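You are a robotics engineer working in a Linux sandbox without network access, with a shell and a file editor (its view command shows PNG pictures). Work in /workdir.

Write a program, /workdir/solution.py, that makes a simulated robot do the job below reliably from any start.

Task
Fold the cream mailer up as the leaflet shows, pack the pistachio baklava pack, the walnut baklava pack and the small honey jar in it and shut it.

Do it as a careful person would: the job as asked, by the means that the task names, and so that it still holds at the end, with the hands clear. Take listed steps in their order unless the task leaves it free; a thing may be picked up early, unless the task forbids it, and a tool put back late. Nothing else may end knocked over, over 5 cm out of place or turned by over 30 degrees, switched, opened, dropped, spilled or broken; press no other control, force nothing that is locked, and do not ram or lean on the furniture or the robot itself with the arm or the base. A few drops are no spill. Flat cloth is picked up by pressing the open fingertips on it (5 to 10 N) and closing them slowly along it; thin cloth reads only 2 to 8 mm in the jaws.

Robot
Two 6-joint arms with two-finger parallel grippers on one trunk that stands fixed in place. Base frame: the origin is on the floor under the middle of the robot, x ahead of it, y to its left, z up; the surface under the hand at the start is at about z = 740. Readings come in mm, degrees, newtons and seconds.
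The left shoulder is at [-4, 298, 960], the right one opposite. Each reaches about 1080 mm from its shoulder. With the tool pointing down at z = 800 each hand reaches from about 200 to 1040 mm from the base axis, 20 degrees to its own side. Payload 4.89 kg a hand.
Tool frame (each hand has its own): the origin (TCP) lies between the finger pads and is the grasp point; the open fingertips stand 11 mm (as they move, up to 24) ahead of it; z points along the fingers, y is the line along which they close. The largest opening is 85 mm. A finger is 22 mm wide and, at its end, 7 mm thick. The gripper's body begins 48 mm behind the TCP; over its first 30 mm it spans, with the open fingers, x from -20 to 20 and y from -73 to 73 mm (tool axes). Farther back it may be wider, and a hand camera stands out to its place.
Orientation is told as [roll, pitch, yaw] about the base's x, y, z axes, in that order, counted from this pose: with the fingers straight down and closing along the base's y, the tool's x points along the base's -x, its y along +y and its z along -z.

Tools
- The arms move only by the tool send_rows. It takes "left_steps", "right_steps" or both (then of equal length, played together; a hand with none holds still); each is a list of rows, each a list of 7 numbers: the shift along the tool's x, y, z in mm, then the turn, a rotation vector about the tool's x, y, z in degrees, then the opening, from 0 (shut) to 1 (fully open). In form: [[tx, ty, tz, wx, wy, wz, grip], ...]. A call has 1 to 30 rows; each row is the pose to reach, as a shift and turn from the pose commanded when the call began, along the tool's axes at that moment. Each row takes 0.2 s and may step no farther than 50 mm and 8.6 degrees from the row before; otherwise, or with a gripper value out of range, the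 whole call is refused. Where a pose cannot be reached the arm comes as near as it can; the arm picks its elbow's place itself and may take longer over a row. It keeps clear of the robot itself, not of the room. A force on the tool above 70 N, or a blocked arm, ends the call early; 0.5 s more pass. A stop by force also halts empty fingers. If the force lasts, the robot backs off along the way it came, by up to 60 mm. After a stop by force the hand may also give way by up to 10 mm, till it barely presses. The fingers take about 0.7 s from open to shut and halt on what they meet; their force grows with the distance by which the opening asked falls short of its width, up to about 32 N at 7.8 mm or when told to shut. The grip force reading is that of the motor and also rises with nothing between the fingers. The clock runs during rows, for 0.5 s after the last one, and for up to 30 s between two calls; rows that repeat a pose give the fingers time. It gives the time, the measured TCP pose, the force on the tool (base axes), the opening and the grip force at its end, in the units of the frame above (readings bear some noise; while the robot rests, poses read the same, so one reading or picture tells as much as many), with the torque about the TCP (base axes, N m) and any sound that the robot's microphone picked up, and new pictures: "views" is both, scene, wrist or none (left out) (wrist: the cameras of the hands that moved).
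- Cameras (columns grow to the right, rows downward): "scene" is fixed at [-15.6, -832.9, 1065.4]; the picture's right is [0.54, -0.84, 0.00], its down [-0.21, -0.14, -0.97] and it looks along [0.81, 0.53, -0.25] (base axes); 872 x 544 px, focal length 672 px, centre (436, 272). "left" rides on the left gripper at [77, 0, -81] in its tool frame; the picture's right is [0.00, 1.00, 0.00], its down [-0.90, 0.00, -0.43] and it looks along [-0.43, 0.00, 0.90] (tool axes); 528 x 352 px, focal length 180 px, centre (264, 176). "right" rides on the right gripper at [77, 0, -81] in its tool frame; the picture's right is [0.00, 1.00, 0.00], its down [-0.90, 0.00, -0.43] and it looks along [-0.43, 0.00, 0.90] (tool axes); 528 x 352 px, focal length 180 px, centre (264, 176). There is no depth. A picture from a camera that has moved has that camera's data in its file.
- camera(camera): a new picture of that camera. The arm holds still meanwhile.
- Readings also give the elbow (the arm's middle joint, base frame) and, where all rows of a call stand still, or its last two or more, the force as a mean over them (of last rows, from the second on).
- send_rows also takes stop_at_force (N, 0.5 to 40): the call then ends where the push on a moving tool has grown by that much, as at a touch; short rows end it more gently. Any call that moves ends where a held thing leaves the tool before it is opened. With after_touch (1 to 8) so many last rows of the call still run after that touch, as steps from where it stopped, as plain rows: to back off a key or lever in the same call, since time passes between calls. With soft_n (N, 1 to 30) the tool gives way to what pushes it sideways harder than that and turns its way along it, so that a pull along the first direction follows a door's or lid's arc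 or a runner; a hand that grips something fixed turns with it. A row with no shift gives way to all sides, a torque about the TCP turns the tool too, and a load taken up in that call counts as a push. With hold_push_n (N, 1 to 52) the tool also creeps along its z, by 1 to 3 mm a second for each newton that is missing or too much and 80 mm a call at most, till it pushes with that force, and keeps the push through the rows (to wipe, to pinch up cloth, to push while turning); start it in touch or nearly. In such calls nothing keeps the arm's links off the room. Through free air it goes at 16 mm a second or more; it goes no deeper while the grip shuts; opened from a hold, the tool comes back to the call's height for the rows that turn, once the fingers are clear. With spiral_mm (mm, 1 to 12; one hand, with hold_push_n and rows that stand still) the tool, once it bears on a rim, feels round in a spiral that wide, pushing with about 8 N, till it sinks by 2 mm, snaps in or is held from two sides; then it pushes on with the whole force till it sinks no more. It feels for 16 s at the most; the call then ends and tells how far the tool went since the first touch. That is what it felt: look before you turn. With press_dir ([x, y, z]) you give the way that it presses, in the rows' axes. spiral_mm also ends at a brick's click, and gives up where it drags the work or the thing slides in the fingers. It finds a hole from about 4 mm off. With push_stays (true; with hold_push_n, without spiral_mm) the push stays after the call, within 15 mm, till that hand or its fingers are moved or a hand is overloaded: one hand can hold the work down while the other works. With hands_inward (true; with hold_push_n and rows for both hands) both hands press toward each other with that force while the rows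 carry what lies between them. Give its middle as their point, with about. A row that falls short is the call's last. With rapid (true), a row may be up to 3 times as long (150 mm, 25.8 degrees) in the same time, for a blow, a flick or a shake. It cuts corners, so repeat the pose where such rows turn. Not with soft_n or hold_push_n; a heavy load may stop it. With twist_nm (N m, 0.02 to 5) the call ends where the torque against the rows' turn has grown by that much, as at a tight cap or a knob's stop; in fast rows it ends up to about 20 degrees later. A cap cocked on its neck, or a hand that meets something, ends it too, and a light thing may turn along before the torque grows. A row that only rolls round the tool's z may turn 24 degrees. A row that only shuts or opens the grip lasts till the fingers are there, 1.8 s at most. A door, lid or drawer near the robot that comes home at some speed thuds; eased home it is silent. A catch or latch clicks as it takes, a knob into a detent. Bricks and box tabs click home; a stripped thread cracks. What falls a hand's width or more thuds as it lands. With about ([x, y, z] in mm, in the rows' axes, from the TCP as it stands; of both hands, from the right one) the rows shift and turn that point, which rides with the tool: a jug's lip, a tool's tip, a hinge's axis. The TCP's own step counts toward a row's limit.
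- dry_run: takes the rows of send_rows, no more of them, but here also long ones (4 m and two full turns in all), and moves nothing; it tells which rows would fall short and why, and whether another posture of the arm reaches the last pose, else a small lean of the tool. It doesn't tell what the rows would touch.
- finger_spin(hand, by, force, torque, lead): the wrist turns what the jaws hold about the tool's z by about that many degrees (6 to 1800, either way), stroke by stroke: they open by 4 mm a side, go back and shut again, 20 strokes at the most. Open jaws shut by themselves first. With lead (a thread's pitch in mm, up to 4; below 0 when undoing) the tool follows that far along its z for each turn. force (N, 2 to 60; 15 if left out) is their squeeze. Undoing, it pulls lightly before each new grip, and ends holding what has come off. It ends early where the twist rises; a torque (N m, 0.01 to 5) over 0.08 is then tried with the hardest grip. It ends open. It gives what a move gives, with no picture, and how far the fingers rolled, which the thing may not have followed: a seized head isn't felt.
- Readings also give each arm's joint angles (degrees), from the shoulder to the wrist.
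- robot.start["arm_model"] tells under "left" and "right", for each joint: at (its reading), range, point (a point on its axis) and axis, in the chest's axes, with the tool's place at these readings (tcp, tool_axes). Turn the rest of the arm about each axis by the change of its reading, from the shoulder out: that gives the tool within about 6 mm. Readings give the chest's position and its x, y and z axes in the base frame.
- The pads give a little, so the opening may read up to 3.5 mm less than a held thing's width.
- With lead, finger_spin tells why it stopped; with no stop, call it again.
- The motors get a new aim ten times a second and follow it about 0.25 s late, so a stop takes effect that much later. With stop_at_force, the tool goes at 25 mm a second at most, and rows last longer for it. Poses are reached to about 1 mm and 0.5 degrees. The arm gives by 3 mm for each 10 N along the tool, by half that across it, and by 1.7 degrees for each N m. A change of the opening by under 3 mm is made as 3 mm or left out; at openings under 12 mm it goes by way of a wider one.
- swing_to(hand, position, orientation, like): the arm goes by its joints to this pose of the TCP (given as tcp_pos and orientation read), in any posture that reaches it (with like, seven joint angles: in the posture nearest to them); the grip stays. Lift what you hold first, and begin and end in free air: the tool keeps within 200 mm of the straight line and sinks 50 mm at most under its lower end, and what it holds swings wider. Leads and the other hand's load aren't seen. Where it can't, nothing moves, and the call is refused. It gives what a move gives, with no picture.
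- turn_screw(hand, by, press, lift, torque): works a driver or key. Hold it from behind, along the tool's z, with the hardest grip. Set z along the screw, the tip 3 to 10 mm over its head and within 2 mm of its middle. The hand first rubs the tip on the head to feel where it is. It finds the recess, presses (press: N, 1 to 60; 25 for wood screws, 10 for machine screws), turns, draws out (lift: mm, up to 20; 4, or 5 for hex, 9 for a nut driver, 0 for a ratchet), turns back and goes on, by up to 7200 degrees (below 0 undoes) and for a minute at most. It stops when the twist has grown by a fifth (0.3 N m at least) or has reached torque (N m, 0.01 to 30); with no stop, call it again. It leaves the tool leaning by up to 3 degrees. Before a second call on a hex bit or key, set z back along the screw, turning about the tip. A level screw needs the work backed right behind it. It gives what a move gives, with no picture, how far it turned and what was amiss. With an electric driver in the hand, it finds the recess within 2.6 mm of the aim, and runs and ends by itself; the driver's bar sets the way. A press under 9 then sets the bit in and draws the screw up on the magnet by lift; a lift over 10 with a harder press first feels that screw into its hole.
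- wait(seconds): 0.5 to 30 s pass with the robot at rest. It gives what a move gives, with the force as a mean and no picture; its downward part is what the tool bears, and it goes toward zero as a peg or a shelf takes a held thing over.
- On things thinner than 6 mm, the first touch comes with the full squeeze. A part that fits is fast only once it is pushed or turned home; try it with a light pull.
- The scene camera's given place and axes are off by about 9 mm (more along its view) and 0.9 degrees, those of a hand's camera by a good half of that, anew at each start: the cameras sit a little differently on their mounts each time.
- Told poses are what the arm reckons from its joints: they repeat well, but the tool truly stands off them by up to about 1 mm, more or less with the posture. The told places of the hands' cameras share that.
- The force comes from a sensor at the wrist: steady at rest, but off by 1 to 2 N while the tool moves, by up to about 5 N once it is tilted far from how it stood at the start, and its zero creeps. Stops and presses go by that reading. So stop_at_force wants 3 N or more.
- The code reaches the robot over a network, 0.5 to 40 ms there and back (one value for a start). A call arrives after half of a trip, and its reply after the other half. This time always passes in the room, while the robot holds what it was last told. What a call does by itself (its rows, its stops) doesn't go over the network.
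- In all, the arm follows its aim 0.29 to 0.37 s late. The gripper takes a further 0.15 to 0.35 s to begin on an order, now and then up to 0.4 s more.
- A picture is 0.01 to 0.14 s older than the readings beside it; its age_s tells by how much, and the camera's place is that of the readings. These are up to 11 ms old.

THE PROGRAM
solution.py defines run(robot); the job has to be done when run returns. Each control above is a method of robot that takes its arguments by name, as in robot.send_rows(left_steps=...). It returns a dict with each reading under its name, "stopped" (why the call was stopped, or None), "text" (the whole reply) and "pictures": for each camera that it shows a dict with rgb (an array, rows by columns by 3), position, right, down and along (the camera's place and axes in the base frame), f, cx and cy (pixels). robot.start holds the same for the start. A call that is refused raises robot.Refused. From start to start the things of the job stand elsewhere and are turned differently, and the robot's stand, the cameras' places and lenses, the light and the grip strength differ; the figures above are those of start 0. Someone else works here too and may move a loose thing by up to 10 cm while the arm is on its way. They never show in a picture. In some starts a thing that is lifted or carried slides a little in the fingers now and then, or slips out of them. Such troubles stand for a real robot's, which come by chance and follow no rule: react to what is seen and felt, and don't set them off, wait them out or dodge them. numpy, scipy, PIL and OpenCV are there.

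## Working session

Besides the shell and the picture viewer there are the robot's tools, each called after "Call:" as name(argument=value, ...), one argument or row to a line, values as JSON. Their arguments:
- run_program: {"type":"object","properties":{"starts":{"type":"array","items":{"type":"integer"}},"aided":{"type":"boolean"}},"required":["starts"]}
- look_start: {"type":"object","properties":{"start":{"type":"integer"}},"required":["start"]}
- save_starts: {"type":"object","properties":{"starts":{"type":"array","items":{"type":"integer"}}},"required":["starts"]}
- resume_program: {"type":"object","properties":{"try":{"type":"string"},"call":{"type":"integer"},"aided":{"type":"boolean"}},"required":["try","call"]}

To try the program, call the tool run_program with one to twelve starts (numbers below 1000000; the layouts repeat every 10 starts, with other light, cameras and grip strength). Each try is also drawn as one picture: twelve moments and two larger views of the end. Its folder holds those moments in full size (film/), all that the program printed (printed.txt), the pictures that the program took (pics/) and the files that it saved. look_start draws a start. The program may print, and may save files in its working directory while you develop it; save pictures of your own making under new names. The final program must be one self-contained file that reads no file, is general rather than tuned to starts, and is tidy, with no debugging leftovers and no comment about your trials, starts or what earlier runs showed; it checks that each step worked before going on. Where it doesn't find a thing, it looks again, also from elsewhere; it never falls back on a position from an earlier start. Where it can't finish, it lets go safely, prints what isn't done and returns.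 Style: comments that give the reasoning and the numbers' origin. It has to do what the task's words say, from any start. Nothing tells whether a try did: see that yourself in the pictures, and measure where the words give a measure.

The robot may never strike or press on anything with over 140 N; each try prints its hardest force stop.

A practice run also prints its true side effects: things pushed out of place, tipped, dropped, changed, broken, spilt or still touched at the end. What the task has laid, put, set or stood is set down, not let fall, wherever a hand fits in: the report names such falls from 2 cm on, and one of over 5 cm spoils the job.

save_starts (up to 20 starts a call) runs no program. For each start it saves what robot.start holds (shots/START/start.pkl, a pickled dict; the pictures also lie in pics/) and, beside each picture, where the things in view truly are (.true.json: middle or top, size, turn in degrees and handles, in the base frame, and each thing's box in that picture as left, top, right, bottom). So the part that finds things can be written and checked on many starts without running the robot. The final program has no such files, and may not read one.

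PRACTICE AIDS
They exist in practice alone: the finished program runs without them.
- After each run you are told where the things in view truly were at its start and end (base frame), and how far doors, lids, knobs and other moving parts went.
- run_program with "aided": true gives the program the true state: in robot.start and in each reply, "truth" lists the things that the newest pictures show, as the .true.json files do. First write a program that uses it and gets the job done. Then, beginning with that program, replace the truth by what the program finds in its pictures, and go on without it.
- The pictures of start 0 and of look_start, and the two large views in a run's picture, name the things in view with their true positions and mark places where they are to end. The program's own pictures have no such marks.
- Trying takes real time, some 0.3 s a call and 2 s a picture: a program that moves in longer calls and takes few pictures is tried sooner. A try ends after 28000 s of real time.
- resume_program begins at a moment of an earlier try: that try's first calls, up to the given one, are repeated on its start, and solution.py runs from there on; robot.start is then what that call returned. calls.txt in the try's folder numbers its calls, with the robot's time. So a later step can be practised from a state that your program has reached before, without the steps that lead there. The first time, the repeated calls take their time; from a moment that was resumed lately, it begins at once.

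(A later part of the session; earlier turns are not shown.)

View /workdir/view/leaf.png

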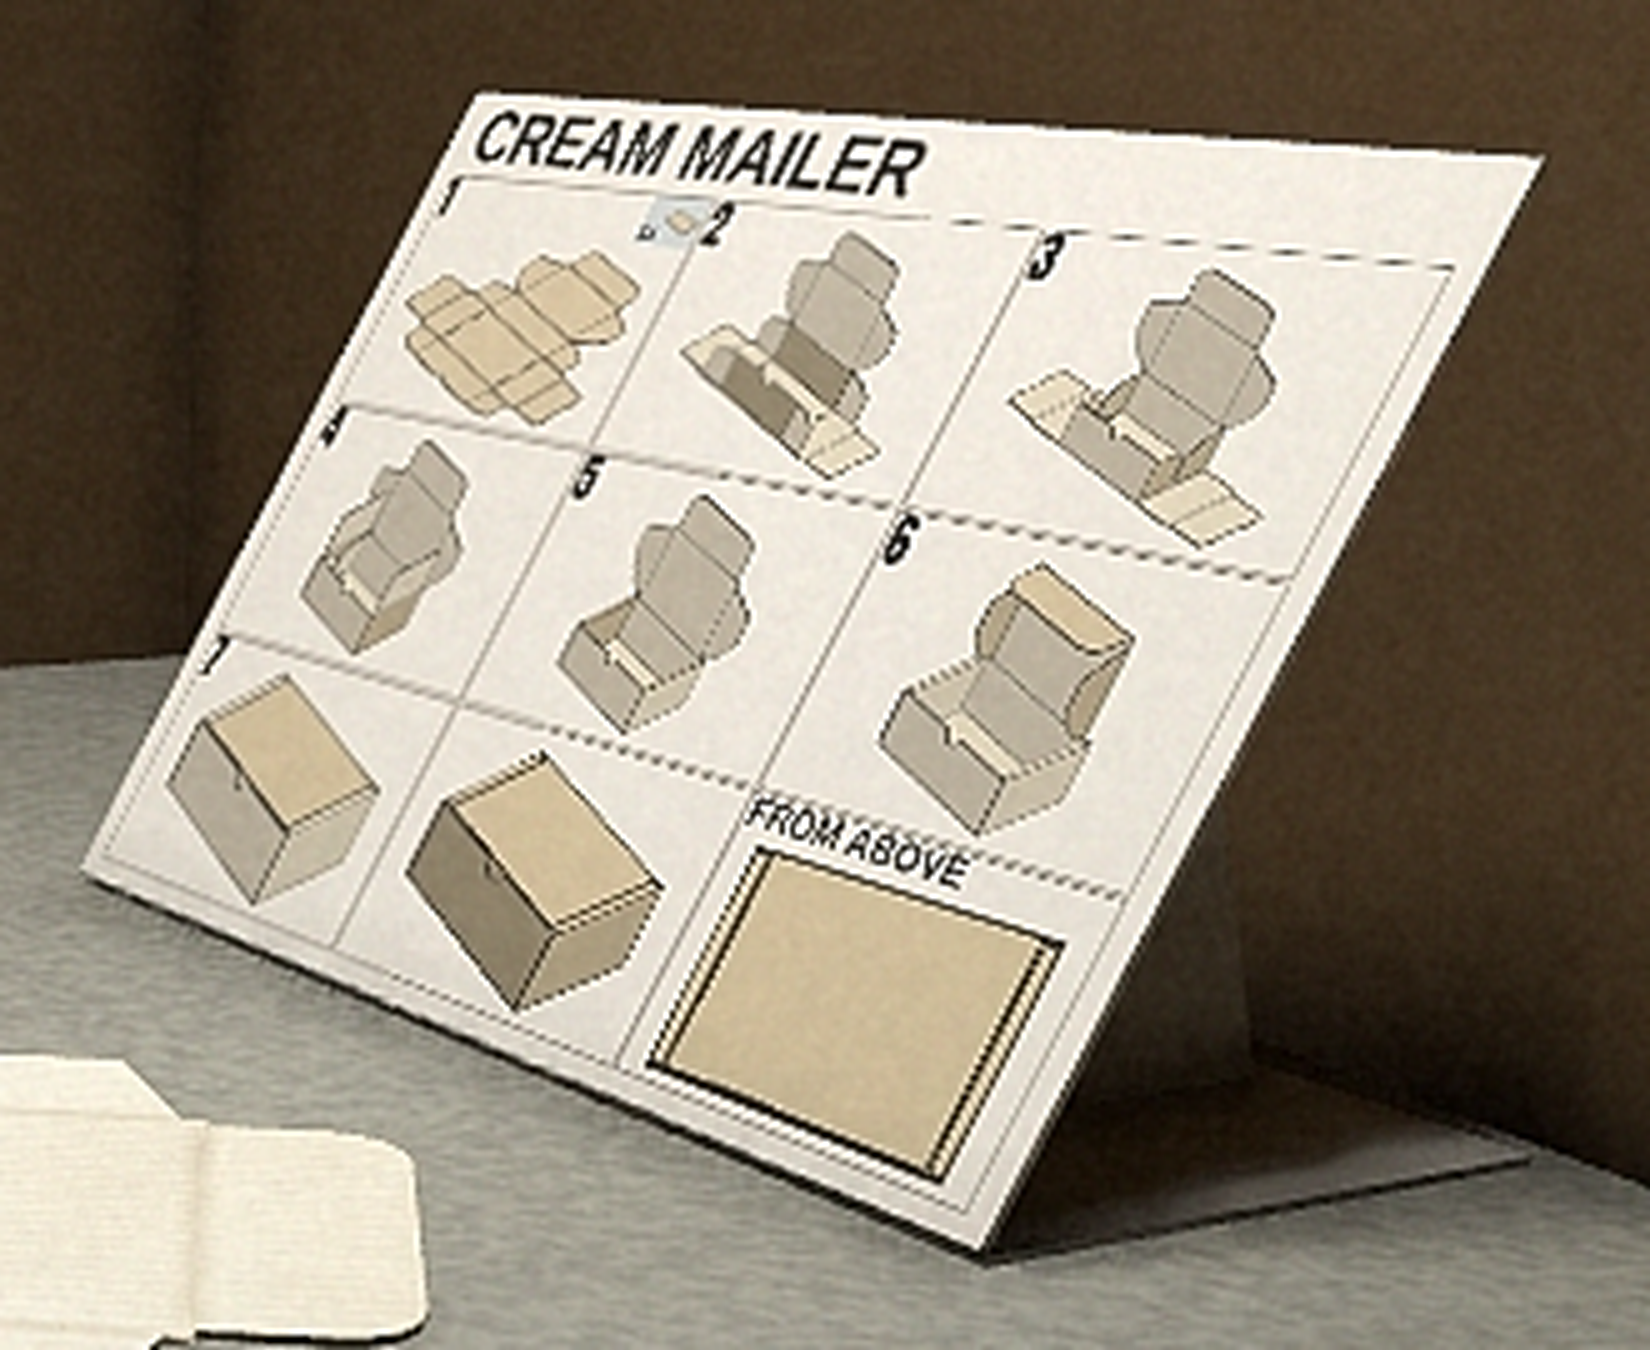

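```bash
cd /workdir; cat > geo0.py <<'E'
import json,pickle,glob,numpy as np,collections,cv2
acc=collections.defaultdict(list)
for s in range(20):
    th={}
    for f in glob.glob(f'shots/{s}/pics/*.true.json'):
        for t in json.load(open(f))['things']: th[t['name']]=t
    m=th['cream mailer']; c=np.array(m['centre']); a=np.radians(m['yaw'])
    R=np.array([[np.cos(a),-np.sin(a),0],[np.sin(a),np.cos(a),0],[0,0,1]])
    for n,t in th.items():
        if n.startswith('cream mailer '):
            for k in ('centre','pivot','top'):
                if k in t: acc[n,k].append(R.T@(np.array(t[k])-c))
            if 'handles' in t: acc[n,'h'].append(R.T@(np.array(t['handles'][0])-c))
            if 'axis' in t: acc[n,'axis'].append(R.T@np.array(t['axis'])); acc[n,'so'].append(np.array(t['shut_open']+[0]))
        elif s<10 and not n.startswith('cream'):
            print(s,n,np.round(R.T@(np.array(t['centre'])-c)),t['size'])
for k in sorted(acc): print(k,len(acc[k]),np.round(np.mean(acc[k],0),1))
# rectified
ims=[]
for s in (5,8):
    th={t['name']:t for t in json.load(open(f'shots/{s}/pics/000_scene.true.json'))['things']}
    p=pickle.load(open(f'shots/{s}/start.pkl','rb'))['pictures']['scene']
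    m=th['cream mailer']; c=np.array(m['centre']); a=np.radians(m['yaw'])
    R=np.array([[np.cos(a),-np.sin(a),0],[np.sin(a),np.cos(a),0],[0,0,1]])
    u,v=np.meshgrid(np.arange(-280,280,.7),np.arange(380,-200,-.7))
    P=np.stack([u,v,u*0+2],-1)@R.T+c-p['position']
    z=P@p['along']; x=P@p['right']/z*p['f']+p['cx']; y=P@p['down']/z*p['f']+p['cy']
    ims.append(cv2.remap(p['rgb'],x.astype('f4'),y.astype('f4'),cv2.INTER_CUBIC))
cv2.imwrite('view/rect.png',np.hstack(ims)[:,:,::-1])
E
python3 geo0.py
```

```text
0 pistachio baklava pack [-320.  -63.   13.] [88.0, 44.0, 28.0]
0 walnut baklava pack [-374.  120.   13.] [88.0, 44.0, 28.0]
0 small honey jar [ 276. -116.   15.] [42.0, 42.0, 33.0]
1 pistachio baklava pack [-266.   73.   13.] [88.0, 44.0, 28.0]
1 walnut baklava pack [-180.  176.   13.] [88.0, 44.0, 28.0]
1 small honey jar [ 331. -205.   15.] [42.0, 42.0, 33.0]
2 pistachio baklava pack [-186. -113.   13.] [88.0, 44.0, 28.0]
2 walnut baklava pack [-266.  -16.   13.] [88.0, 44.0, 28.0]
2 small honey jar [338. 278.  15.] [42.0, 42.0, 33.0]
3 pistachio baklava pack [-455.   59.   13.] [88.0, 44.0, 28.0]
3 walnut baklava pack [-392.  233.   13.] [88.0, 44.0, 28.0]
3 small honey jar [251. -51.  15.] [42.0, 42.0, 33.0]
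4 pistachio baklava pack [-248.  -90.   13.] [88.0, 44.0, 28.0]
4 walnut baklava pack [-331.   21.   13.] [88.0, 44.0, 28.0]
4 small honey jar [268. 214.  15.] [42.0, 42.0, 33.0]
5 pistachio baklava pack [-277. -225.   13.] [88.0, 44.0, 28.0]
5 walnut baklava pack [-279. -106.   13.] [88.0, 44.0, 28.0]
5 small honey jar [240. 173.  15.] [42.0, 42.0, 33.0]
6 pistachio baklava pack [-352.  -96.   13.] [88.0, 44.0, 28.0]
6 walnut baklava pack [-233.  -96.   13.] [88.0, 44.0, 28.0]
6 small honey jar [345. 189.  15.] [42.0, 42.0, 33.0]
7 pistachio baklava pack [-337.  -11.   13.] [88.0, 44.0, 28.0]
7 walnut baklava pack [-353.  158.   13.] [88.0, 44.0, 28.0]
7 small honey jar [298. -83.  15.] [42.0, 42.0, 33.0]
8 pistachio baklava pack [-328.   52.   13.] [88.0, 44.0, 28.0]
8 walnut baklava pack [-200.  200.   13.] [88.0, 44.0, 28.0]
8 small honey jar [304. 121.  15.] [42.0, 42.0, 33.0]
9 pistachio baklava pack [-180.  212.   13.] [88.0, 44.0, 28.0]
9 walnut baklava pack [-281.   28.   13.] [88.0, 44.0, 28.0]
9 small honey jar [267. -49.  15.] [42.0, 42.0, 33.0]
('cream mailer back wall', 'axis') 7 [1. 0. 0.]
('cream mailer back wall', 'centre') 7 [-0.3 87.2  0. ]
('cream mailer back wall', 'pivot') 7 [-0.3 56.6  0. ]
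('cream mailer back wall', 'so') 7 [90.  0.  0.]
('cream mailer front wall', 'axis') 18 [-1. -0.  0.]
('cream mailer front wall', 'centre') 18 [  0.  -86.8   0.1]
('cream mailer front wall', 'pivot') 18 [  0.3 -56.5   0. ]
('cream mailer front wall', 'so') 18 [90.  0.  0.]
('cream mailer inside', 'top') 20 [-0.   3.7  2. ]
('cream mailer left back ear', 'axis') 2 [0. 1. 0.]
('cream mailer left back ear', 'centre') 2 [-114.9   85.5    0. ]
('cream mailer left back ear', 'h') 2 [-134.1   81.3    0. ]
('cream mailer left back ear', 'pivot') 2 [-89.7  87.4   0. ]
('cream mailer left back ear', 'so') 2 [90.  0.  0.]
('cream mailer left front ear', 'axis') 18 [-0.  1.  0.]
('cream mailer left front ear', 'centre') 18 [-1.147e+02 -8.600e+01  1.000e-01]
('cream mailer left front ear', 'h') 18 [-1.341e+02 -8.220e+01  1.000e-01]
('cream mailer left front ear', 'pivot') 18 [-89.7 -88.2   0.1]
('cream mailer left front ear', 'so') 18 [90.  0.  0.]
('cream mailer left inner wall', 'axis') 9 [0. 1. 0.]
('cream mailer left inner wall', 'centre') 9 [-191.    -0.4    0. ]
('cream mailer left inner wall', 'h') 9 [-2.132e+02 -2.000e-01  0.000e+00]
('cream mailer left inner wall', 'pivot') 9 [-161.1   -0.4    0. ]
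('cream mailer left inner wall', 'so') 9 [90.  0.  0.]
('cream mailer left outer wall', 'axis') 9 [0. 1. 0.]
('cream mailer left outer wall', 'centre') 9 [-1.24e+02 -1.00e-01  0.00e+00]
('cream mailer left outer wall', 'pivot') 9 [-93.3  -0.1   0. ]
('cream mailer left outer wall', 'so') 9 [90.  0.  0.]
('cream mailer left wall top', 'axis') 9 [0. 1. 0.]
('cream mailer left wall top', 'centre') 9 [-157.7   -0.2    0. ]
('cream mailer left wall top', 'pivot') 9 [-154.2   -0.2    0. ]
('cream mailer left wall top', 'so') 9 [90.  0.  0.]
('cream mailer lid', 'axis') 5 [1. 0. 0.]
('cream mailer lid', 'centre') 5 [ -0.4 172.1   0. ]
('cream mailer lid', 'pivot') 5 [ -0.3 117.6   0. ]
('cream mailer lid', 'so') 5 [90.  0.  0.]
('cream mailer right back ear', 'axis') 14 [ 0. -1.  0.]
('cream mailer right back ear', 'centre') 14 [114.7  85.8   0. ]
('cream mailer right back ear', 'h') 14 [134.1  82.1   0. ]
('cream mailer right back ear', 'pivot') 14 [89.7 87.9  0. ]
('cream mailer right back ear', 'so') 14 [90.  0.  0.]
('cream mailer right front ear', 'axis') 20 [ 0. -1.  0.]
('cream mailer right front ear', 'centre') 20 [115.2 -85.6   0. ]
('cream mailer right front ear', 'h') 20 [134.6 -81.6   0. ]
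('cream mailer right front ear', 'pivot') 20 [ 90.1 -87.7   0. ]
('cream mailer right front ear', 'so') 20 [90.  0.  0.]
('cream mailer right inner wall', 'axis') 20 [ 0. -1.  0.]
('cream mailer right inner wall', 'centre') 20 [191.2   0.2   0. ]
('cream mailer right inner wall', 'h') 20 [213.6   0.3   0. ]
('cream mailer right inner wall', 'pivot') 20 [1.612e+02 1.000e-01 0.000e+00]
('cream mailer right inner wall', 'so') 20 [90.  0.  0.]
('cream mailer right lid wing', 'axis') 8 [ 0. -1.  0.]
('cream mailer right lid wing', 'centre') 8 [103.7 173.3   0. ]
('cream mailer right lid wing', 'h') 8 [125.2 184.9   0. ]
('cream mailer right lid wing', 'pivot') 8 [ 81.2 170.9   0. ]
('cream mailer right lid wing', 'so') 8 [90.  0.  0.]
('cream mailer right outer wall', 'axis') 19 [ 0. -1.  0.]
('cream mailer right outer wall', 'centre') 19 [124.    0.3   0. ]
('cream mailer right outer wall', 'pivot') 19 [93.4  0.2  0. ]
('cream mailer right outer wall', 'so') 19 [90.  0.  0.]
('cream mailer right wall top', 'axis') 20 [ 0. -1.  0.]
('cream mailer right wall top', 'centre') 20 [157.9   0.2   0. ]
('cream mailer right wall top', 'pivot') 20 [154.3   0.2   0. ]
('cream mailer right wall top', 'so') 20 [90.  0.  0.]
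('cream mailer tuck flap', 'axis') 3 [1. 0. 0.]
('cream mailer tuck flap', 'centre') 3 [2.000e-01 2.542e+02 0.000e+00]
('cream mailer tuck flap', 'h') 3 [ -0.  273.4   0. ]
('cream mailer tuck flap', 'pivot') 3 [ -0.4 226.8   0. ]
('cream mailer tuck flap', 'so') 3 [90.  0.  0.]
```

View /workdir/view/rect.png

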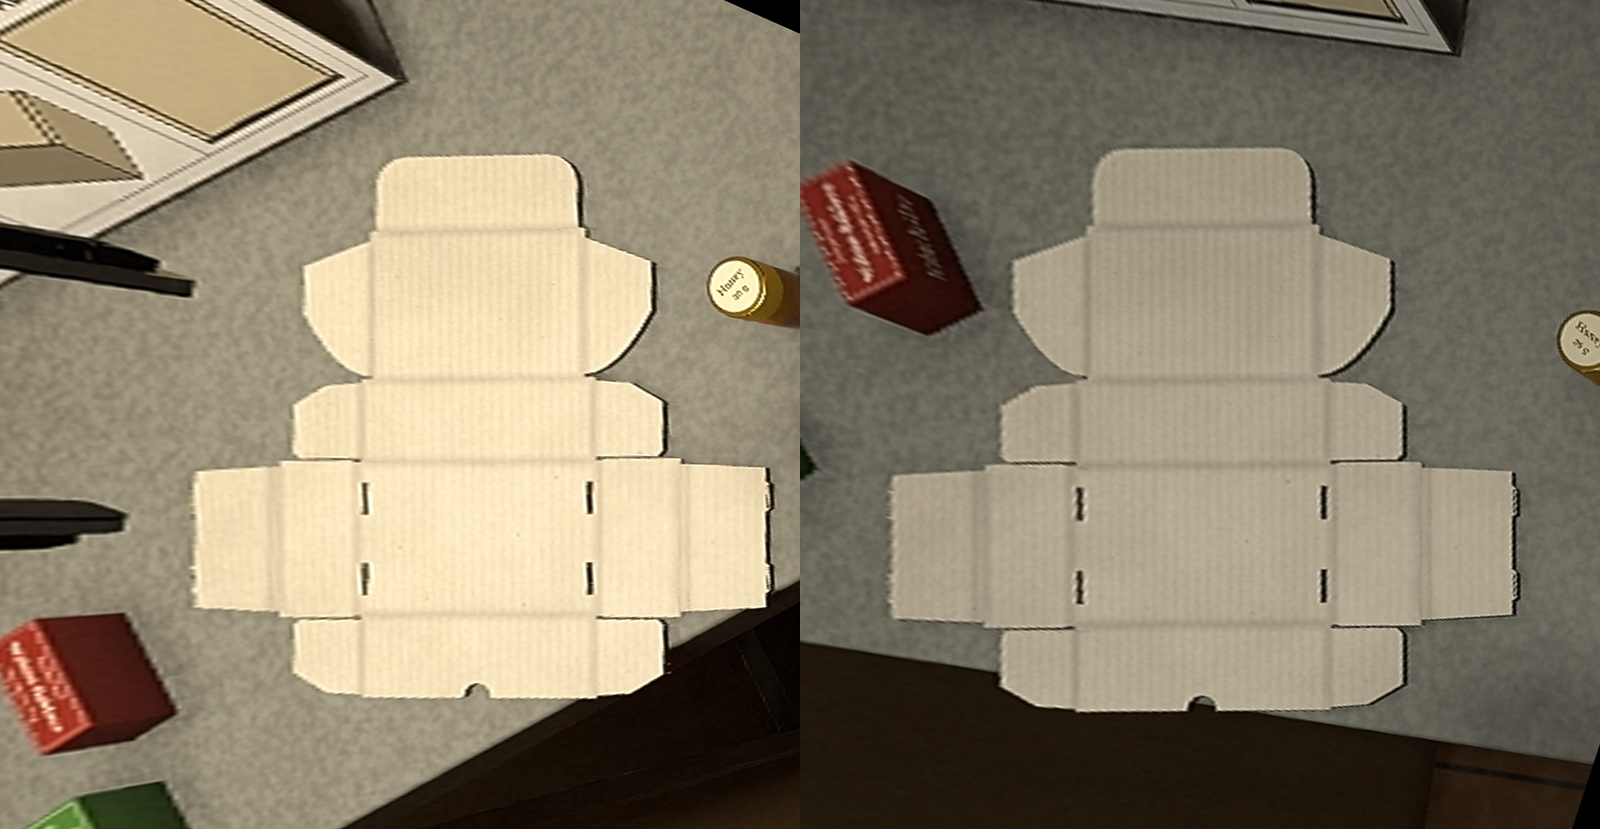

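```bash
cd /workdir; mkdir -p dev; cat > dev/lib.py <<'E'
import time, pickle
import numpy as np, cv2
from scipy.spatial.transform import Rotation as Rot
np.set_printoptions(precision=1, suppress=True, linewidth=170)
R0 = np.diag([-1., 1., -1.])
def unit(v):
    v = np.asarray(v, float); return v / np.linalg.norm(v)
def rot(axis, deg): return Rot.from_rotvec(unit(axis) * np.radians(deg)).as_matrix()
def from_rpy(o): return Rot.from_euler('xyz', o, degrees=True).as_matrix() @ R0
def to_rpy(R): return Rot.from_matrix(R @ R0).as_euler('xyz', degrees=True)
def rotvec(R): return np.degrees(Rot.from_matrix(R).as_rotvec())
def frame(z, x):
    z = unit(z); x = np.asarray(x, float); x = unit(x - z * (x @ z)); return np.column_stack([x, np.cross(z, x), z])
def tip_ahead(gap):
    # 2F-85 linkage: 57 mm link
    s = (gap / 2 + 4.9) / 57.15
    return 24.0 - 57.15 * (np.sqrt(1 - (4.9/57.15)**2) - np.sqrt(1 - s * s)) * 13 / 25.0
class Kin:
    def __init__(s, start, hand):
        m = start['arm_model'][hand]; keep = [0, 1, 3, 4, 5, 6]
        C = np.array(start['chest axes']).T; c = np.array(start['chest position'])
        s.q0 = np.array(m['at'])[keep]; s.lim = np.array(m['range'])[keep]
        s.pt = np.array(m['point'])[keep] @ C.T + c; s.ax = np.array(m['axis'])[keep] @ C.T
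        s.ax /= np.linalg.norm(s.ax, axis=1)[:, None]
        s.p0 = C @ np.array(m['tcp']) + c; s.R0 = C @ np.array(m['tool_axes']).T
    def fk(s, q):
        R = np.eye(3); t = np.zeros(3); P = np.empty((6, 3)); A = np.empty((6, 3))
        for i in range(6):
            P[i] = R @ s.pt[i] + t; A[i] = R @ s.ax[i]
            R = R @ cv2.Rodrigues(s.ax[i] * np.radians(q[i] - s.q0[i]))[0]; t = P[i] - R @ s.pt[i]
        return R @ s.p0 + t, R @ s.R0, P, A
    def ik(s, p, R, q, n=40):
        q = np.array(q, float)
        for _ in range(n):
            pp, RR, P, A = s.fk(q)
            e = np.r_[p - pp, 300 * cv2.Rodrigues(R @ RR.T)[0].ravel()]
            if np.abs(e).max() < .3: return q
            J = np.vstack([np.cross(A, pp - P).T, 300 * A.T])
            d = np.degrees(np.linalg.solve(J.T @ J + 25 * np.eye(6), J.T @ e))
            q = np.clip(q + d / max(1, np.abs(d).max() / 20), s.lim[:, 0], s.lim[:, 1])
        return None
class Bot:
    def __init__(s, robot):
        s.r = robot; s.last = robot.start; s.truth = {}; s.cmd = {}; s.grip = {}; s.n = 0
        for h in ('left', 'right'):
            s.cmd[h] = s.pose(h); s.grip[h] = min(1., s.last[h + '_finger_gap'] / 85.)
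        s.note(robot.start)
    def note(s, r):
        for k, v in r.items():
            if v is not None or k == 'stopped': s.last = {**s.last, k: v}
        t = r.get('truth')
        if t:
            if isinstance(t, dict): t = t.get('things', t)
            s.seen = set()
            for x in t: s.truth[x['name']] = x; s.seen.add(x['name'])
        return r
    def pose(s, h): return np.array(s.last[h + '_tcp_pos'], float), from_rpy(s.last[h + '_orientation'])
    def force(s, h): return np.array(s.last[h + '_ft_force'], float)
    def joints(s, h): return np.array(s.last[h + '_joint angles'])[[0, 1, 3, 4, 5, 6]]
    def sync(s, h): s.cmd[h] = s.pose(h)
    def dense(s, h, way, step=45., turn=8.):
        p, R = s.cmd[h]; g = s.grip[h]; out = []
        for w in way:
            p1 = np.asarray(w[0], float); R1 = R if len(w) < 2 or w[1] is None else w[1]; g1 = g if len(w) < 3 or w[2] is None else w[2]
            v = Rot.from_matrix(R.T @ R1).as_rotvec()
            n = int(max(1, np.ceil(np.linalg.norm(p1 - p) / step), np.ceil(np.degrees(np.linalg.norm(v)) / turn)))
            for i in range(1, n + 1):
                out.append((p + (p1 - p) * i / n, R @ Rot.from_rotvec(v * i / n).as_matrix(), g1))
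            p, R, g = p1, R1, g1
        return out
    def rows(s, h, pts):
        p0, R0_ = s.cmd[h]
        return [[*map(float, R0_.T @ (p - p0)), *map(float, rotvec(R0_.T @ R)), float(g)] for p, R, g in pts]
    def go(s, h, way, step=45., turn=8., views=None, **kw):
        pts = s.dense(h, way, step, turn)
        while pts:
            part, pts = pts[:20 if len(pts) > 30 else 30], pts[20 if len(pts) > 30 else 30:]
            k = dict(kw)
            if views and not pts: k['views'] = views
            r = s.note(s.r.send_rows(**{h + '_steps': s.rows(h, part)}, **k)); s.n += 1
            s.grip[h] = part[-1][2]
            if r['stopped'] or 'hold_push_n' in kw or 'soft_n' in kw:
                s.sync(h)
                if r['stopped']: return r
            else: s.cmd[h] = part[-1][:2]
        return r
    def cam(s, c): return s.note(s.r.camera(camera=c))['pictures'][c]
    def mailer(s):
        m = s.truth['cream mailer']; c = np.array(m['centre'], float); c[2] = 740
        return c, rot([0, 0, 1], m['yaw'])
    def angles(s): return {n[13:]: t['now'] for n, t in s.truth.items() if 'now' in t and n in s.seen and abs(t['now']) > .4}
E
cat > dev/e1.py <<'E'
def run(robot):
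    b = Bot(robot); keep = {}
    print(type(robot.start.get('truth')), str(robot.start.get('truth'))[:200])
    c, M = b.mailer(); h = 'right'
    sc = robot.start['pictures']['scene']
    # gripper silhouettes
    p = np.array(sc['position']) + 480 * np.array(sc['along']) + [0, 0, 0]
    al = unit(np.array(sc['along']))
    Rg = frame(sc['down'], -al)
    print('p', p)
    for name, R, g in (('open', Rg, 1), ('half', Rg, .5), ('shut', Rg, 0), ('side', Rg @ rot([0, 0, 1], -90), 0)):
        r = b.go(h, [(p, R, g)] * 5, views='scene'); keep[name] = (r['pictures']['scene'], b.pose(h), r['right_finger_gap'])
        print(name, b.pose(h)[0], b.pose(h)[0] - p, rotvec(b.pose(h)[1] @ R.T), r['right_finger_gap'])
    print(r['text'])
    # camera straight down over the blank
    for i, (x, y, z) in enumerate([(0, 60, 260), (0, -20, 170), (110, 0, 150), (0, 170, 170)]):
        Rc = M @ R0
        R = Rc @ rot([0, 1, 0], 25.5)
        pc = c + M @ np.array([x, y - 30, z])
        r = b.go(h, [(pc - R @ np.array([77, 0, -81.]), R, 1)], views='wrist')
        print(r['stopped'], r['pictures'][h]['position'], r['pictures'][h]['along'], b.pose(h)[0] - b.cmd[h][0], b.joints(h))
        keep['top%d' % i] = (r['pictures'][h], b.pose(h))
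    keep['truth'] = b.truth
    pickle.dump(keep, open('keep.pkl', 'wb'))
E
cat dev/lib.py dev/e1.py > solution.py
```

```text
(no output)
```

Call:
run_program(
  starts=[8],
  aided=true,
)

```text
start 8: the program ran to its end; ended at 16 s after 8 calls; force stops 0; side effects: none; picture: runs/002_start8/film.png
truly, at the start (base frame, mm): cream mailer middle [699.0, -322.0, 741.0], turned -126.0 degrees; pistachio baklava pack middle [934.0, -87.0, 754.0], turned -95.0 degrees; cream mailer inside top [702.0, -324.0, 743.0], turned -126.0 degrees; walnut baklava pack middle [978.0, -278.0, 754.0], turned -11.0 degrees; small honey jar middle [618.0, -639.0, 756.0], turned -164.0 degrees; cream mailer right front ear middle [562.0, -365.0, 741.0], turned to -0.0 degrees (shut 90.0, open 0.0); cream mailer right inner wall middle [587.0, -477.0, 741.0], turned to 0.0 degrees (shut 90.0, open 0.0); cream mailer right wall top middle [607.0, -450.0, 741.0], turned to 0.0 degrees (shut 90.0, open 0.0); cream mailer right outer wall middle [626.0, -422.0, 741.0], turned to -0.0 degrees (shut 90.0, open 0.0); cream mailer left front ear middle [697.0, -178.0, 741.0], turned to -0.0 degrees (shut 90.0, open 0.0); cream mailer front wall middle [629.0, -271.0, 741.0], turned to 0.0 degrees (shut 90.0, open 0.0); cream mailer right back ear middle [701.0, -465.0, 741.0], turned to 0.0 degrees (shut 90.0, open 0.0); cream mailer left wall top middle [791.0, -194.0, 741.0], turned to 0.0 degrees (shut 90.0, open 0.0); cream mailer left inner wall middle [811.0, -167.0, 741.0], turned to 0.0 degrees (shut 90.0, open 0.0); cream mailer left outer wall middle [772.0, -221.0, 741.0], turned to -0.0 degrees (shut 90.0, open 0.0)
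truly, at the end (base frame, mm): cream mailer middle [699.0, -322.0, 741.0], turned -126.0 degrees; pistachio baklava pack middle [934.0, -87.0, 754.0], turned -95.0 degrees; cream mailer inside top [702.0, -324.0, 743.0], turned -126.0 degrees; walnut baklava pack middle [978.0, -278.0, 754.0], turned -11.0 degrees; small honey jar middle [618.0, -639.0, 756.0], turned -164.0 degrees; cream mailer right front ear middle [562.0, -365.0, 741.0], turned to -0.0 degrees (shut 90.0, open 0.0); cream mailer right inner wall middle [587.0, -477.0, 741.0], turned to 0.0 degrees (shut 90.0, open 0.0); cream mailer right wall top middle [607.0, -450.0, 741.0], turned to 0.0 degrees (shut 90.0, open 0.0); cream mailer right outer wall middle [626.0, -422.0, 741.0], turned to -0.0 degrees (shut 90.0, open 0.0); cream mailer front wall middle [629.0, -271.0, 741.0], turned to 0.0 degrees (shut 90.0, open 0.0); cream mailer right back ear middle [701.0, -465.0, 741.0], turned to 0.0 degrees (shut 90.0, open 0.0); cream mailer back wall middle [770.0, -373.0, 741.0], turned to -0.0 degrees (shut 90.0, open 0.0); cream mailer left front ear middle [697.0, -178.0, 741.0], turned to -0.0 degrees (shut 90.0, open 0.0); cream mailer right lid wing middle [778.0, -508.0, 741.0], turned to 0.0 degrees (shut 90.0, open 0.0); cream mailer left wall top middle [791.0, -194.0, 741.0], turned to 0.0 degrees (shut 90.0, open 0.0); cream mailer left inner wall middle [811.0, -167.0, 741.0], turned to 0.0 degrees (shut 90.0, open 0.0)
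truly, parts that move: cream mailer right front ear turns from 90 (shut) to 0 (open) degrees: -0 at the start, -0 to -0 on the way, -0 at the end; cream mailer right inner wall turns from 90 (shut) to 0 (open) degrees: 0 at the start, 0 to 0 on the way, 0 at the end; cream mailer right wall top turns from 90 (shut) to 0 (open) degrees: 0 at the start, 0 to 0 on the way, 0 at the end; cream mailer right outer wall turns from 90 (shut) to 0 (open) degrees: -0 at the start, -0 to -0 on the way, -0 at the end; cream mailer left front ear turns from 90 (shut) to 0 (open) degrees: -0 at the start, -0 to -0 on the way, -0 at the end; cream mailer front wall turns from 90 (shut) to 0 (open) degrees: 0 at the start, 0 to 0 on the way, 0 at the end; cream mailer right back ear turns from 90 (shut) to 0 (open) degrees: 0 at the start, 0 to 0 on the way, 0 at the end; cream mailer left wall top turns from 90 (shut) to 0 (open) degrees: 0 at the start, 0 to 0 on the way, 0 at the end
<class 'list'> [{'name': 'cream mailer', 'centre': [699.0, -322.0, 741.0], 'size': [186.0, 113.0, 3.0], 'yaw': -126.0, 'tilt': 0, 'foot_top_z': [740.0, 743.0]}, {'name': 'pistachio baklava pack', 'centre': [934.0, -
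p [ 448.  -533.7  999.6]
open [ 447.6 -533.7  999.8] [-0.4  0.   0.2] [-0.1  0.   0.1] 85.3
half [ 447.6 -533.7  999.8] [-0.4  0.   0.2] [-0.1  0.   0.1] 42.5
shut [ 447.6 -533.7  999.8] [-0.4  0.   0.2] [-0.1  0.   0.1] 0.0
side [ 447.7 -533.5 1000. ] [-0.3  0.2  0.4] [-0.2 -0.1 -0.1] 0.0
t: 11.1
left_tcp_pos: [560.6, -16.6, 1076.3]
left_orientation: [0.0, 0.0, 0.1]
left_ft_force: [0.0, 0.0, 0.3]
left_mean force: [0.07, -0.12, 0.26]
left_moment: [0.01, 0.01, -0.01]
left_finger_gap: 85.3
left_finger_force: 0.1
left_joint angles: [29.4, 22.1, 0.0, 73.1, 95.3, 90.0, 29.5]
left_elbow: [196.0, 335.1, 1354.0]
right_tcp_pos: [447.7, -533.5, 1000.0]
right_orientation: [25.3, 0.2, 125.8]
right_ft_force: [0.0, 0.3, -0.1]
right_mean force: [0.21, 0.23, 0.01]
right_moment: [-0.06, 0.02, 0.05]
right_finger_gap: 0.0
right_finger_force: 16.6
right_joint angles: [-22.8, -1.1, 0.0, 112.4, 97.7, 111.5, -145.9]
right_elbow: [56.1, -411.0, 1384.9]
right joints allow a turn about the tool's z of: [320.0, -30.0]
chest position: [0.0, -0.1, 959.9]
chest axes: [[1.0, 0.0, 0.0], [0.0, 1.0, 0.0], [0.0, 0.0, 1.0]]
None [ 600.8 -494.7 1050.4] [-0.5 -0.  -0.9] [-178.2 -115.5   74.4] [ -17.2    1.8  115.9  118.1  103.5 -175.1]
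None [ 590.1 -426.4  951.8] [-0.5 -0.  -0.9] [-124.2  -93.9   65.6] [  -9.2    9.6  124.3  132.5  103.5 -166.7]
None [ 483.5 -397.6  981.8] [-0.4 -0.  -0.9] [-181.7   35.7  115.3] [  -7.3   -8.1  136.5  126.7  103.3 -164.9]
None [ 497.3 -466.3  986.4] [-0.5 -0.  -0.9] [-370.6  -22.1  100.6] [ -17.9   -7.6  135.8  128.8  103.3 -175.7]
```

```bash
cd /workdir; ls runs/002_start8 runs/002_start8/pics; cat runs/002_start8/calls.txt | cut -c1-200; cat > dev/sil.py <<'E'
import pickle,numpy as np,cv2
k=pickle.load(open('runs/002_start8/keep.pkl','rb'))
ims=[]
for n in ('open','half','shut','side'):
    p,(t,R),g=k[n]
    ax=R[:,1] if n!='side' else R[:,0]
    S=.4
    u,v=np.meshgrid(np.arange(-100 if n=='side' else -80,100 if n=='side' else 80,S),np.arange(-180,40,S))
    P=t+u[...,None]*ax+v[...,None]*R[:,2]-p['position']
    z=P@p['along']; x=P@p['right']/z*p['f']+p['cx']; y=P@p['down']/z*p['f']+p['cy']
    im=cv2.remap(p['rgb'],x.astype('f4'),y.astype('f4'),cv2.INTER_CUBIC)
    im=(255*(im/255.)**.5).astype('u1')
    for a in range(-100,101,20):
        X=int((a-u[0,0])/S); cv2.line(im,(X,0),(X,600),(255,255,0) if a==0 else (0,160,255),1); 
    for a in range(-180,41,20):
        Y=int((a-v[0,0])/S); cv2.line(im,(0,Y),(600,Y),(255,255,0) if a==0 else (0,160,255),1); cv2.putText(im,str(a),(0,Y),0,.4,(255,255,255))
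    ims.append(im)
cv2.imwrite('view/sil.png',np.hstack(ims)[:,:,::-1])
E
python3 dev/sil.py
```

```text
runs/002_start8:
calls.txt
film
film.png
keep.pkl
pics
printed.txt
solution.py

runs/002_start8/pics:
000_left.json
000_left.png
000_right.json
000_right.png
000_scene.json
000_scene.png
001_scene.json
001_scene.png
002_scene.json
002_scene.png
003_scene.json
003_scene.png
004_scene.json
004_scene.png
005_right.json
005_right.png
006_right.json
006_right.png
007_right.json
007_right.png
008_right.json
008_right.png
1 2.7 s send_rows
2 4.9 s send_rows
3 7.2 s send_rows
4 11.1 s send_rows
5 12.8 s send_rows
6 14.0 s send_rows
7 15.3 s send_rows
8 16.3 s send_rows
```

View /workdir/view/sil.png

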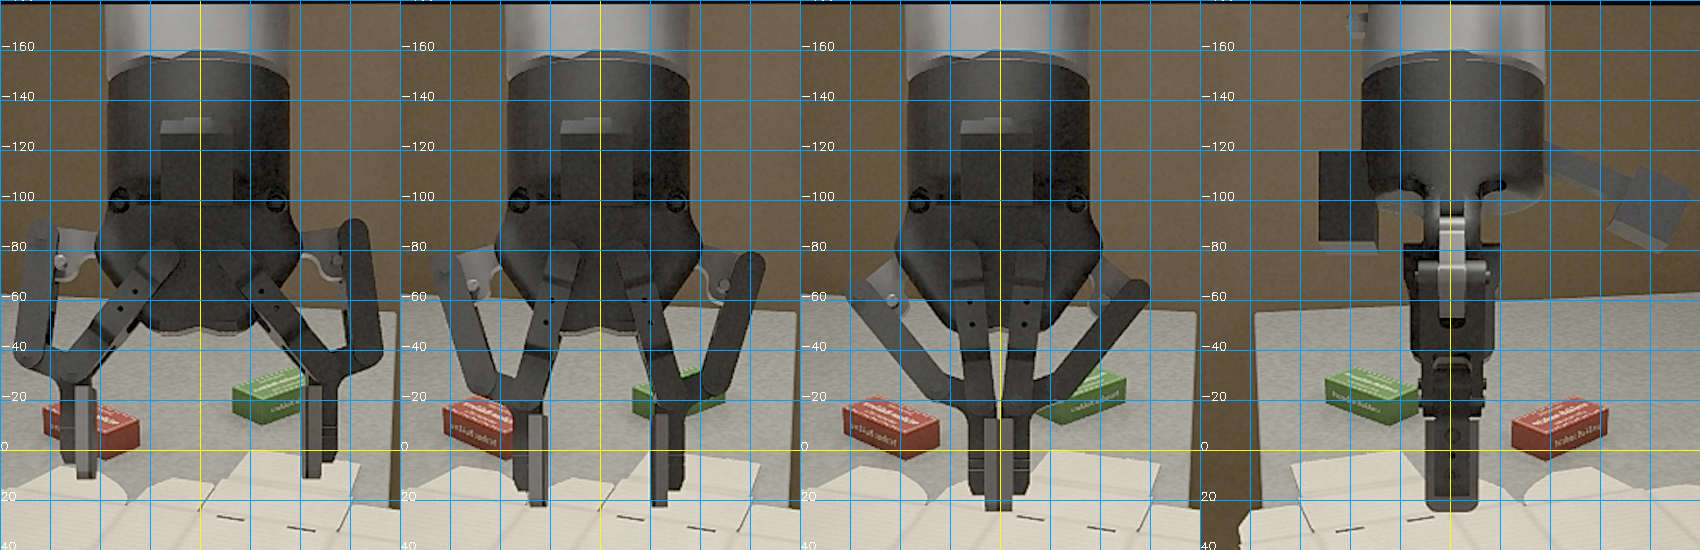

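```bash
cd /workdir; cat > dev/rect.py <<'E'
import pickle,numpy as np,cv2
k=pickle.load(open('runs/002_start8/keep.pkl','rb'))
m=k['truth']['cream mailer']; c=np.array(m['centre']); a=np.radians(m['yaw'])
R=np.array([[np.cos(a),-np.sin(a),0],[np.sin(a),np.cos(a),0],[0,0,1]])
ims=[]
for n in ('top0','top1'):
    p=k[n][0]; S=.6
    u,v=np.meshgrid(np.arange(-240,240,S),np.arange(300,-140,-S))
    P=np.stack([u,v,u*0+2],-1)@R.T+c-p['position']
    z=P@p['along']; x=P@p['right']/z*p['f']+p['cx']; y=P@p['down']/z*p['f']+p['cy']
    ims.append(cv2.remap(p['rgb'],x.astype('f4'),y.astype('f4'),cv2.INTER_CUBIC))
cv2.imwrite('view/rect.png',np.hstack(ims)[:,:,::-1])
E
python3 dev/rect.py
```

```text
(no output)
```

View /workdir/view/rect.png

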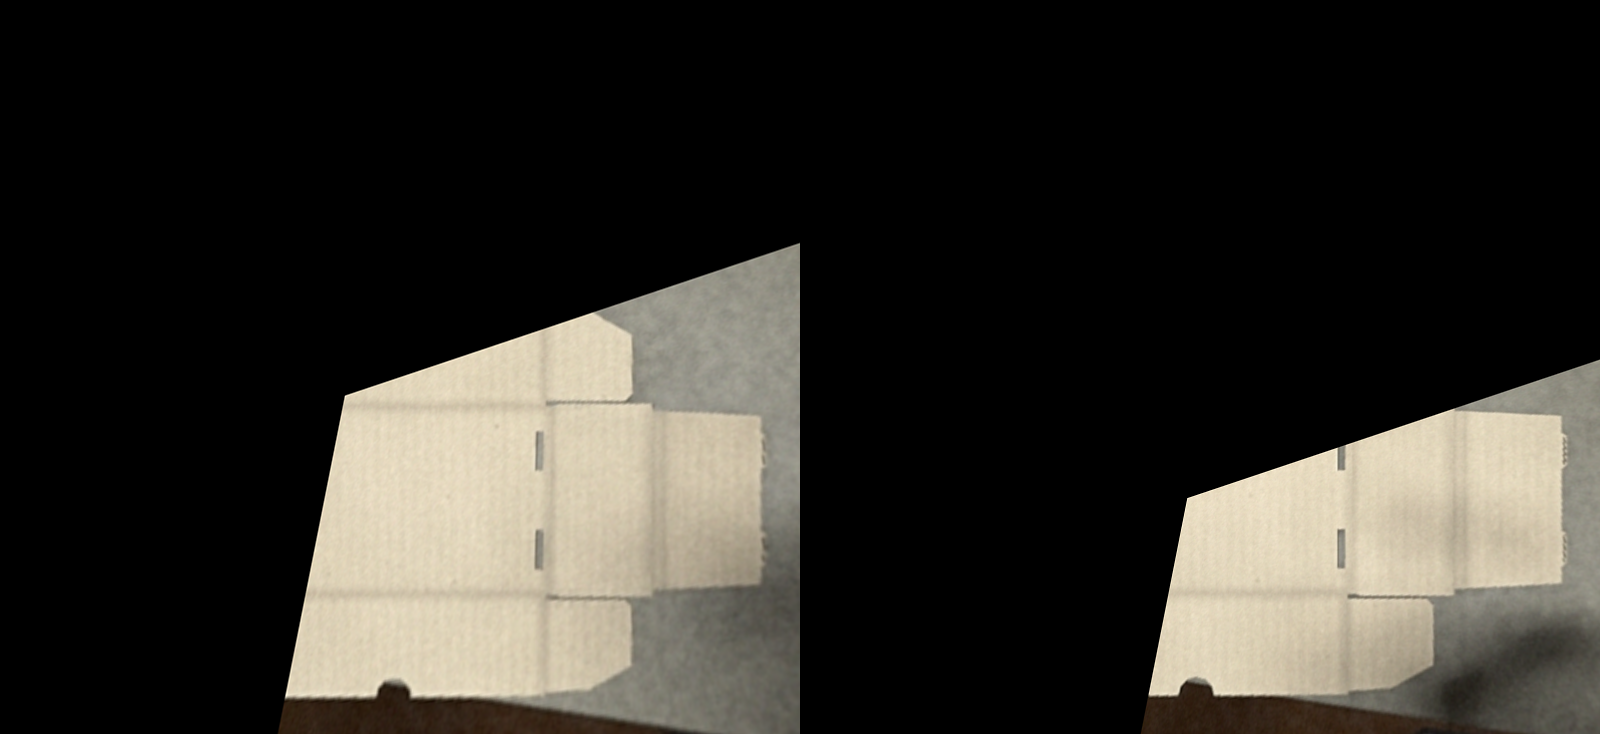

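```bash
cd /workdir; cat >> dev/lib.py <<'E'
UP = np.array([0, 0, 1.]); X = np.array([1., 0, 0]); Y = np.array([0, 1., 0])
BASE = {'left': np.array([60, 420., 960]), 'right': np.array([60, -420., 960])}
def wrap(a): return (a + 180) % 360 - 180
def split(h, p, R):
    """tilt rotvec (deg) and yaw, unwrapped about the arm's azimuth"""
    z = R[:, 2]; ax = np.cross(-UP, z); s = np.linalg.norm(ax)
    tv = ax / s * np.degrees(np.arctan2(s, -z[2])) if s > 1e-9 else np.zeros(3)
    Q = Rot.from_rotvec(np.radians(tv)).as_matrix().T @ R @ R0
    d = p - 242 * z - BASE[h]; az = np.degrees(np.arctan2(d[1], d[0]) - np.arcsin(127 / np.hypot(d[0], d[1])) * (1 if h == 'right' else 1))
    return tv, az + wrap(np.degrees(np.arctan2(Q[1, 0], Q[0, 0])) - az)
def join(tv, yaw): return Rot.from_rotvec(np.radians(tv)).as_matrix() @ rot(UP, yaw) @ R0
def travel(b, h, p1, R1, g=None, **kw):
    p0, Ra = b.cmd[h]; t0, y0 = split(h, p0, Ra); t1, y1 = split(h, p1, R1)
    n = int(max(1, np.ceil(np.linalg.norm(p1 - p0) / 45), np.ceil((np.linalg.norm(t1 - t0) + abs(y1 - y0)) / 7.5)))
    return b.go(h, [(p0 + (p1 - p0) * u, join(t0 + (t1 - t0) * u, y0 + (y1 - y0) * u), g) for u in np.arange(1, n + 1) / n], turn=8.5, step=49, **kw)
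def lean(d, deg): return -UP * np.cos(np.radians(deg)) + unit([d[0], d[1], 0]) * np.sin(np.radians(deg))
def hold(b, h, tip, R, n=15):
    z = R[:, 2]; p = tip - 24 * z
    travel(b, h, p + 120 * UP, R, 0)
    r = b.go(h, [(p + 15 * UP, R, 0)])
    r = b.go(h, [(p - 5 * UP, R, 0)], stop_at_force=4)
    r = b.go(h, [(b.cmd[h][0], R, 0)] * 6, hold_push_n=n, press_dir=list(map(float, R.T @ -UP)), push_stays=True)
    print('hold', b.pose(h)[0] - p, b.force(h), r['text'].split('\nleft_tcp')[0][:300], b.joints(h))
E
cat > dev/e2.py <<'E'
def run(robot):
    b = Bot(robot)
    c, M = b.mailer(); W, H = 'right', 'left'
    P = lambda x, y, z: c + M @ np.array([x, y, z])
    tip = P(-55, -10, 3); d = tip - BASE[H]
    z = lean(d, 25); R = frame(z, M @ np.array([-.6, .8, 0]))
    hold(b, H, tip, R)
    # worker vertical, tool x pointing outward (camera outside)
    Rv = frame(-UP, M @ X)
    def T(x, y, z, R=Rv): return (P(x, y, z) - 24 * R[:, 2], R, 0)
    travel(b, W, *T(245, 0, 100))
    b.go(W, [T(245, 0, 10)]); f0 = b.force(W)
    r = b.go(W, [T(245, 0, -4)], stop_at_force=3)
    zt = b.pose(W)[0][2] - 24 - 740; print('table', zt, b.force(W) - f0, r['text'][:200])
    def show(tag, views=True):
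        print(tag, 'tip', M.T @ (b.pose(W)[0] + 24 * b.pose(W)[1][:, 2] - c), 'cmd', M.T @ (b.cmd[W][0] + 24 * b.cmd[W][1][:, 2] - c), 'F', M.T @ (b.force(W) - f0), b.last['stopped'], b.angles(), b.truth['cream mailer']['centre'])
    b.go(W, [T(245, 0, zt + 1.)] * 2); show('up')
    r = b.go(W, [T(225, 0, zt + 1.)], stop_at_force=4, views='scene'); show('edge')
    x0 = (M.T @ (b.pose(W)[0] - c))[0] - 11 - 93.3 - .5
    for a in (3, 8, 15, 25):
        a = np.radians(a)
        b.go(W, [T(93.3 + 11 + x0 * np.cos(a), 0, zt + 1 + x0 * np.sin(a))] * 3, views='scene'); show('lift %.0f' % np.degrees(a))
    b.go(W, [T(260, 0, 60)] * 3, views='scene'); show('off')
E
cat dev/lib.py dev/e2.py > solution.py
```

```text
(no output)
```

Call:
run_program(
  starts=[8],
  aided=true,
)

```text
start 8: the program ran to its end; ended at 25 s after 14 calls; force stops 0; side effects: gift box is still touched; picture: runs/003_start8/film.png
truly, at the start (base frame, mm): cream mailer middle [699.0, -322.0, 741.0], turned -126.0 degrees; pistachio baklava pack middle [934.0, -87.0, 754.0], turned -95.0 degrees; cream mailer inside top [702.0, -324.0, 743.0], turned -126.0 degrees; walnut baklava pack middle [978.0, -278.0, 754.0], turned -11.0 degrees; small honey jar middle [618.0, -639.0, 756.0], turned -164.0 degrees; cream mailer right front ear middle [562.0, -365.0, 741.0], turned to -0.0 degrees (shut 90.0, open 0.0); cream mailer right inner wall middle [587.0, -477.0, 741.0], turned to 0.0 degrees (shut 90.0, open 0.0); cream mailer right wall top middle [607.0, -450.0, 741.0], turned to 0.0 degrees (shut 90.0, open 0.0); cream mailer right outer wall middle [626.0, -422.0, 741.0], turned to -0.0 degrees (shut 90.0, open 0.0); cream mailer left front ear middle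 [697.0, -178.0, 741.0], turned to -0.0 degrees (shut 90.0, open 0.0); cream mailer front wall middle [629.0, -271.0, 741.0], turned to 0.0 degrees (shut 90.0, open 0.0); cream mailer right back ear middle [701.0, -465.0, 741.0], turned to 0.0 degrees (shut 90.0, open 0.0); cream mailer left wall top middle [791.0, -194.0, 741.0], turned to 0.0 degrees (shut 90.0, open 0.0); cream mailer left inner wall middle [811.0, -167.0, 741.0], turned to 0.0 degrees (shut 90.0, open 0.0); cream mailer left outer wall middle [772.0, -221.0, 741.0], turned to -0.0 degrees (shut 90.0, open 0.0)
truly, at the end (base frame, mm): cream mailer middle [700.0, -321.0, 741.0], turned -126.0 degrees; pistachio baklava pack middle [934.0, -87.0, 754.0], turned -95.0 degrees; cream mailer inside top [704.0, -323.0, 743.0], turned -126.0 degrees; walnut baklava pack middle [978.0, -278.0, 754.0], turned -11.0 degrees; small honey jar middle [618.0, -639.0, 756.0], turned -164.0 degrees; cream mailer left outer wall middle [773.0, -221.0, 742.0], turned to 0.0 degrees (shut 90.0, open 0.0); cream mailer front wall middle [630.0, -270.0, 742.0], turned to 0.1 degrees (shut 90.0, open 0.0); cream mailer left front ear middle [698.0, -178.0, 742.0], turned to 0.0 degrees (shut 90.0, open 0.0); cream mailer left wall top middle [793.0, -193.0, 742.0], turned to -0.0 degrees (shut 90.0, open 0.0); cream mailer right inner wall middle [588.0, -476.0, 742.0], turned to 0.1 degrees (shut 90.0, open 0.0); cream mailer back wall middle [771.0, -372.0, 742.0], turned to 0.0 degrees (shut 90.0, open 0.0); cream mailer left back ear middle [837.0, -278.0, 742.0], turned to 0.0 degrees (shut 90.0, open 0.0); cream mailer right wall top middle [608.0, -449.0, 742.0], turned to 0.0 degrees (shut 90.0, open 0.0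); cream mailer left inner wall middle [813.0, -166.0, 742.0], turned to -0.0 degrees (shut 90.0, open 0.0); cream mailer right outer wall middle [628.0, -422.0, 742.0], turned to 0.0 degrees (shut 90.0, open 0.0); cream mailer right front ear middle [564.0, -364.0, 742.0], turned to 0.0 degrees (shut 90.0, open 0.0)
truly, parts that move: cream mailer right front ear turns from 90 (shut) to 0 (open) degrees: -0 at the start, -0 to -0 on the way, 0 at the end; cream mailer right inner wall turns from 90 (shut) to 0 (open) degrees: 0 at the start, 0 to 0.1 on the way, 0.1 at the end; cream mailer right wall top turns from 90 (shut) to 0 (open) degrees: 0 at the start, 0 to 0 on the way, 0 at the end; cream mailer right outer wall turns from 90 (shut) to 0 (open) degrees: -0 at the start, -0 to -0 on the way, 0 at the end; cream mailer left front ear turns from 90 (shut) to 0 (open) degrees: -0 at the start, -0 to -0 on the way, 0 at the end; cream mailer front wall turns from 90 (shut) to 0 (open) degrees: 0 at the start, 0 to 0.1 on the way, 0.1 at the end; cream mailer right back ear turns from 90 (shut) to 0 (open) degrees: 0 at the start, 0 to 0 on the way, 0 at the end; cream mailer left wall top turns from 90 (shut) to 0 (open) degrees: 0 at the start, 0 to 0 on the way, -0 at the end
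hold [ 0.4 -0.2  3.1] [-2.9  3.  15.6] t: 10.6 [  37.2   67.9   48.7  141.7   86.5 -138.2]
table 0.0 [0.2 0.5 0.1] t: 16.2
left_tcp_pos: [716.7, -264.6, 768.0]
left_orientation: [19.6, 16.2, -173.3]
left_ft_force: [-2.6, 2.8, 14.1]
left_still pressing with: 15
left_moment: [-0.03, 0.16, -0.06]
left_finger_gap: 0.0
up tip [244.9   0.4   0.8] cmd [245.  -0.   1.] F [ 0.  -0.4 -0.1] None {} [699.0, -322.0, 741.0]
edge tip [230.6   0.    0.6] cmd [230.6   0.    0.6] F [-0.2 -0.1  0. ] stopped in row 1 (right hand): the force on the tool changed by as much as was asked; the commanded pose now lies on the row's line, as far along as the tool got {} [700.0, -321.0, 741.0]
lift 3 tip [229.8   0.3   7.4] cmd [229.9  -0.    7.6] F [-0.1 -0.5 -0.9] None {} [700.0, -321.0, 741.0]
lift 8 tip [228.9   0.1  18.6] cmd [228.8  -0.   18.5] F [ 0.1 -0.4 -0.8] None {} [700.0, -321.0, 741.0]
lift 15 tip [226.2   0.2  34. ] cmd [225.7   0.   33.5] F [-0.2 -0.9 -0.8] None {} [700.0, -321.0, 741.0]
lift 25 tip [218.7  -0.5  54.3] cmd [218.2   0.   54.1] F [ 0.  -0.9 -0.9] None {} [700.0, -321.0, 741.0]
off tip [260.2   0.3  59.9] cmd [260.  -0.  60.] F [-0.2 -0.5 -0.7] None {} [700.0, -321.0, 741.0]
```

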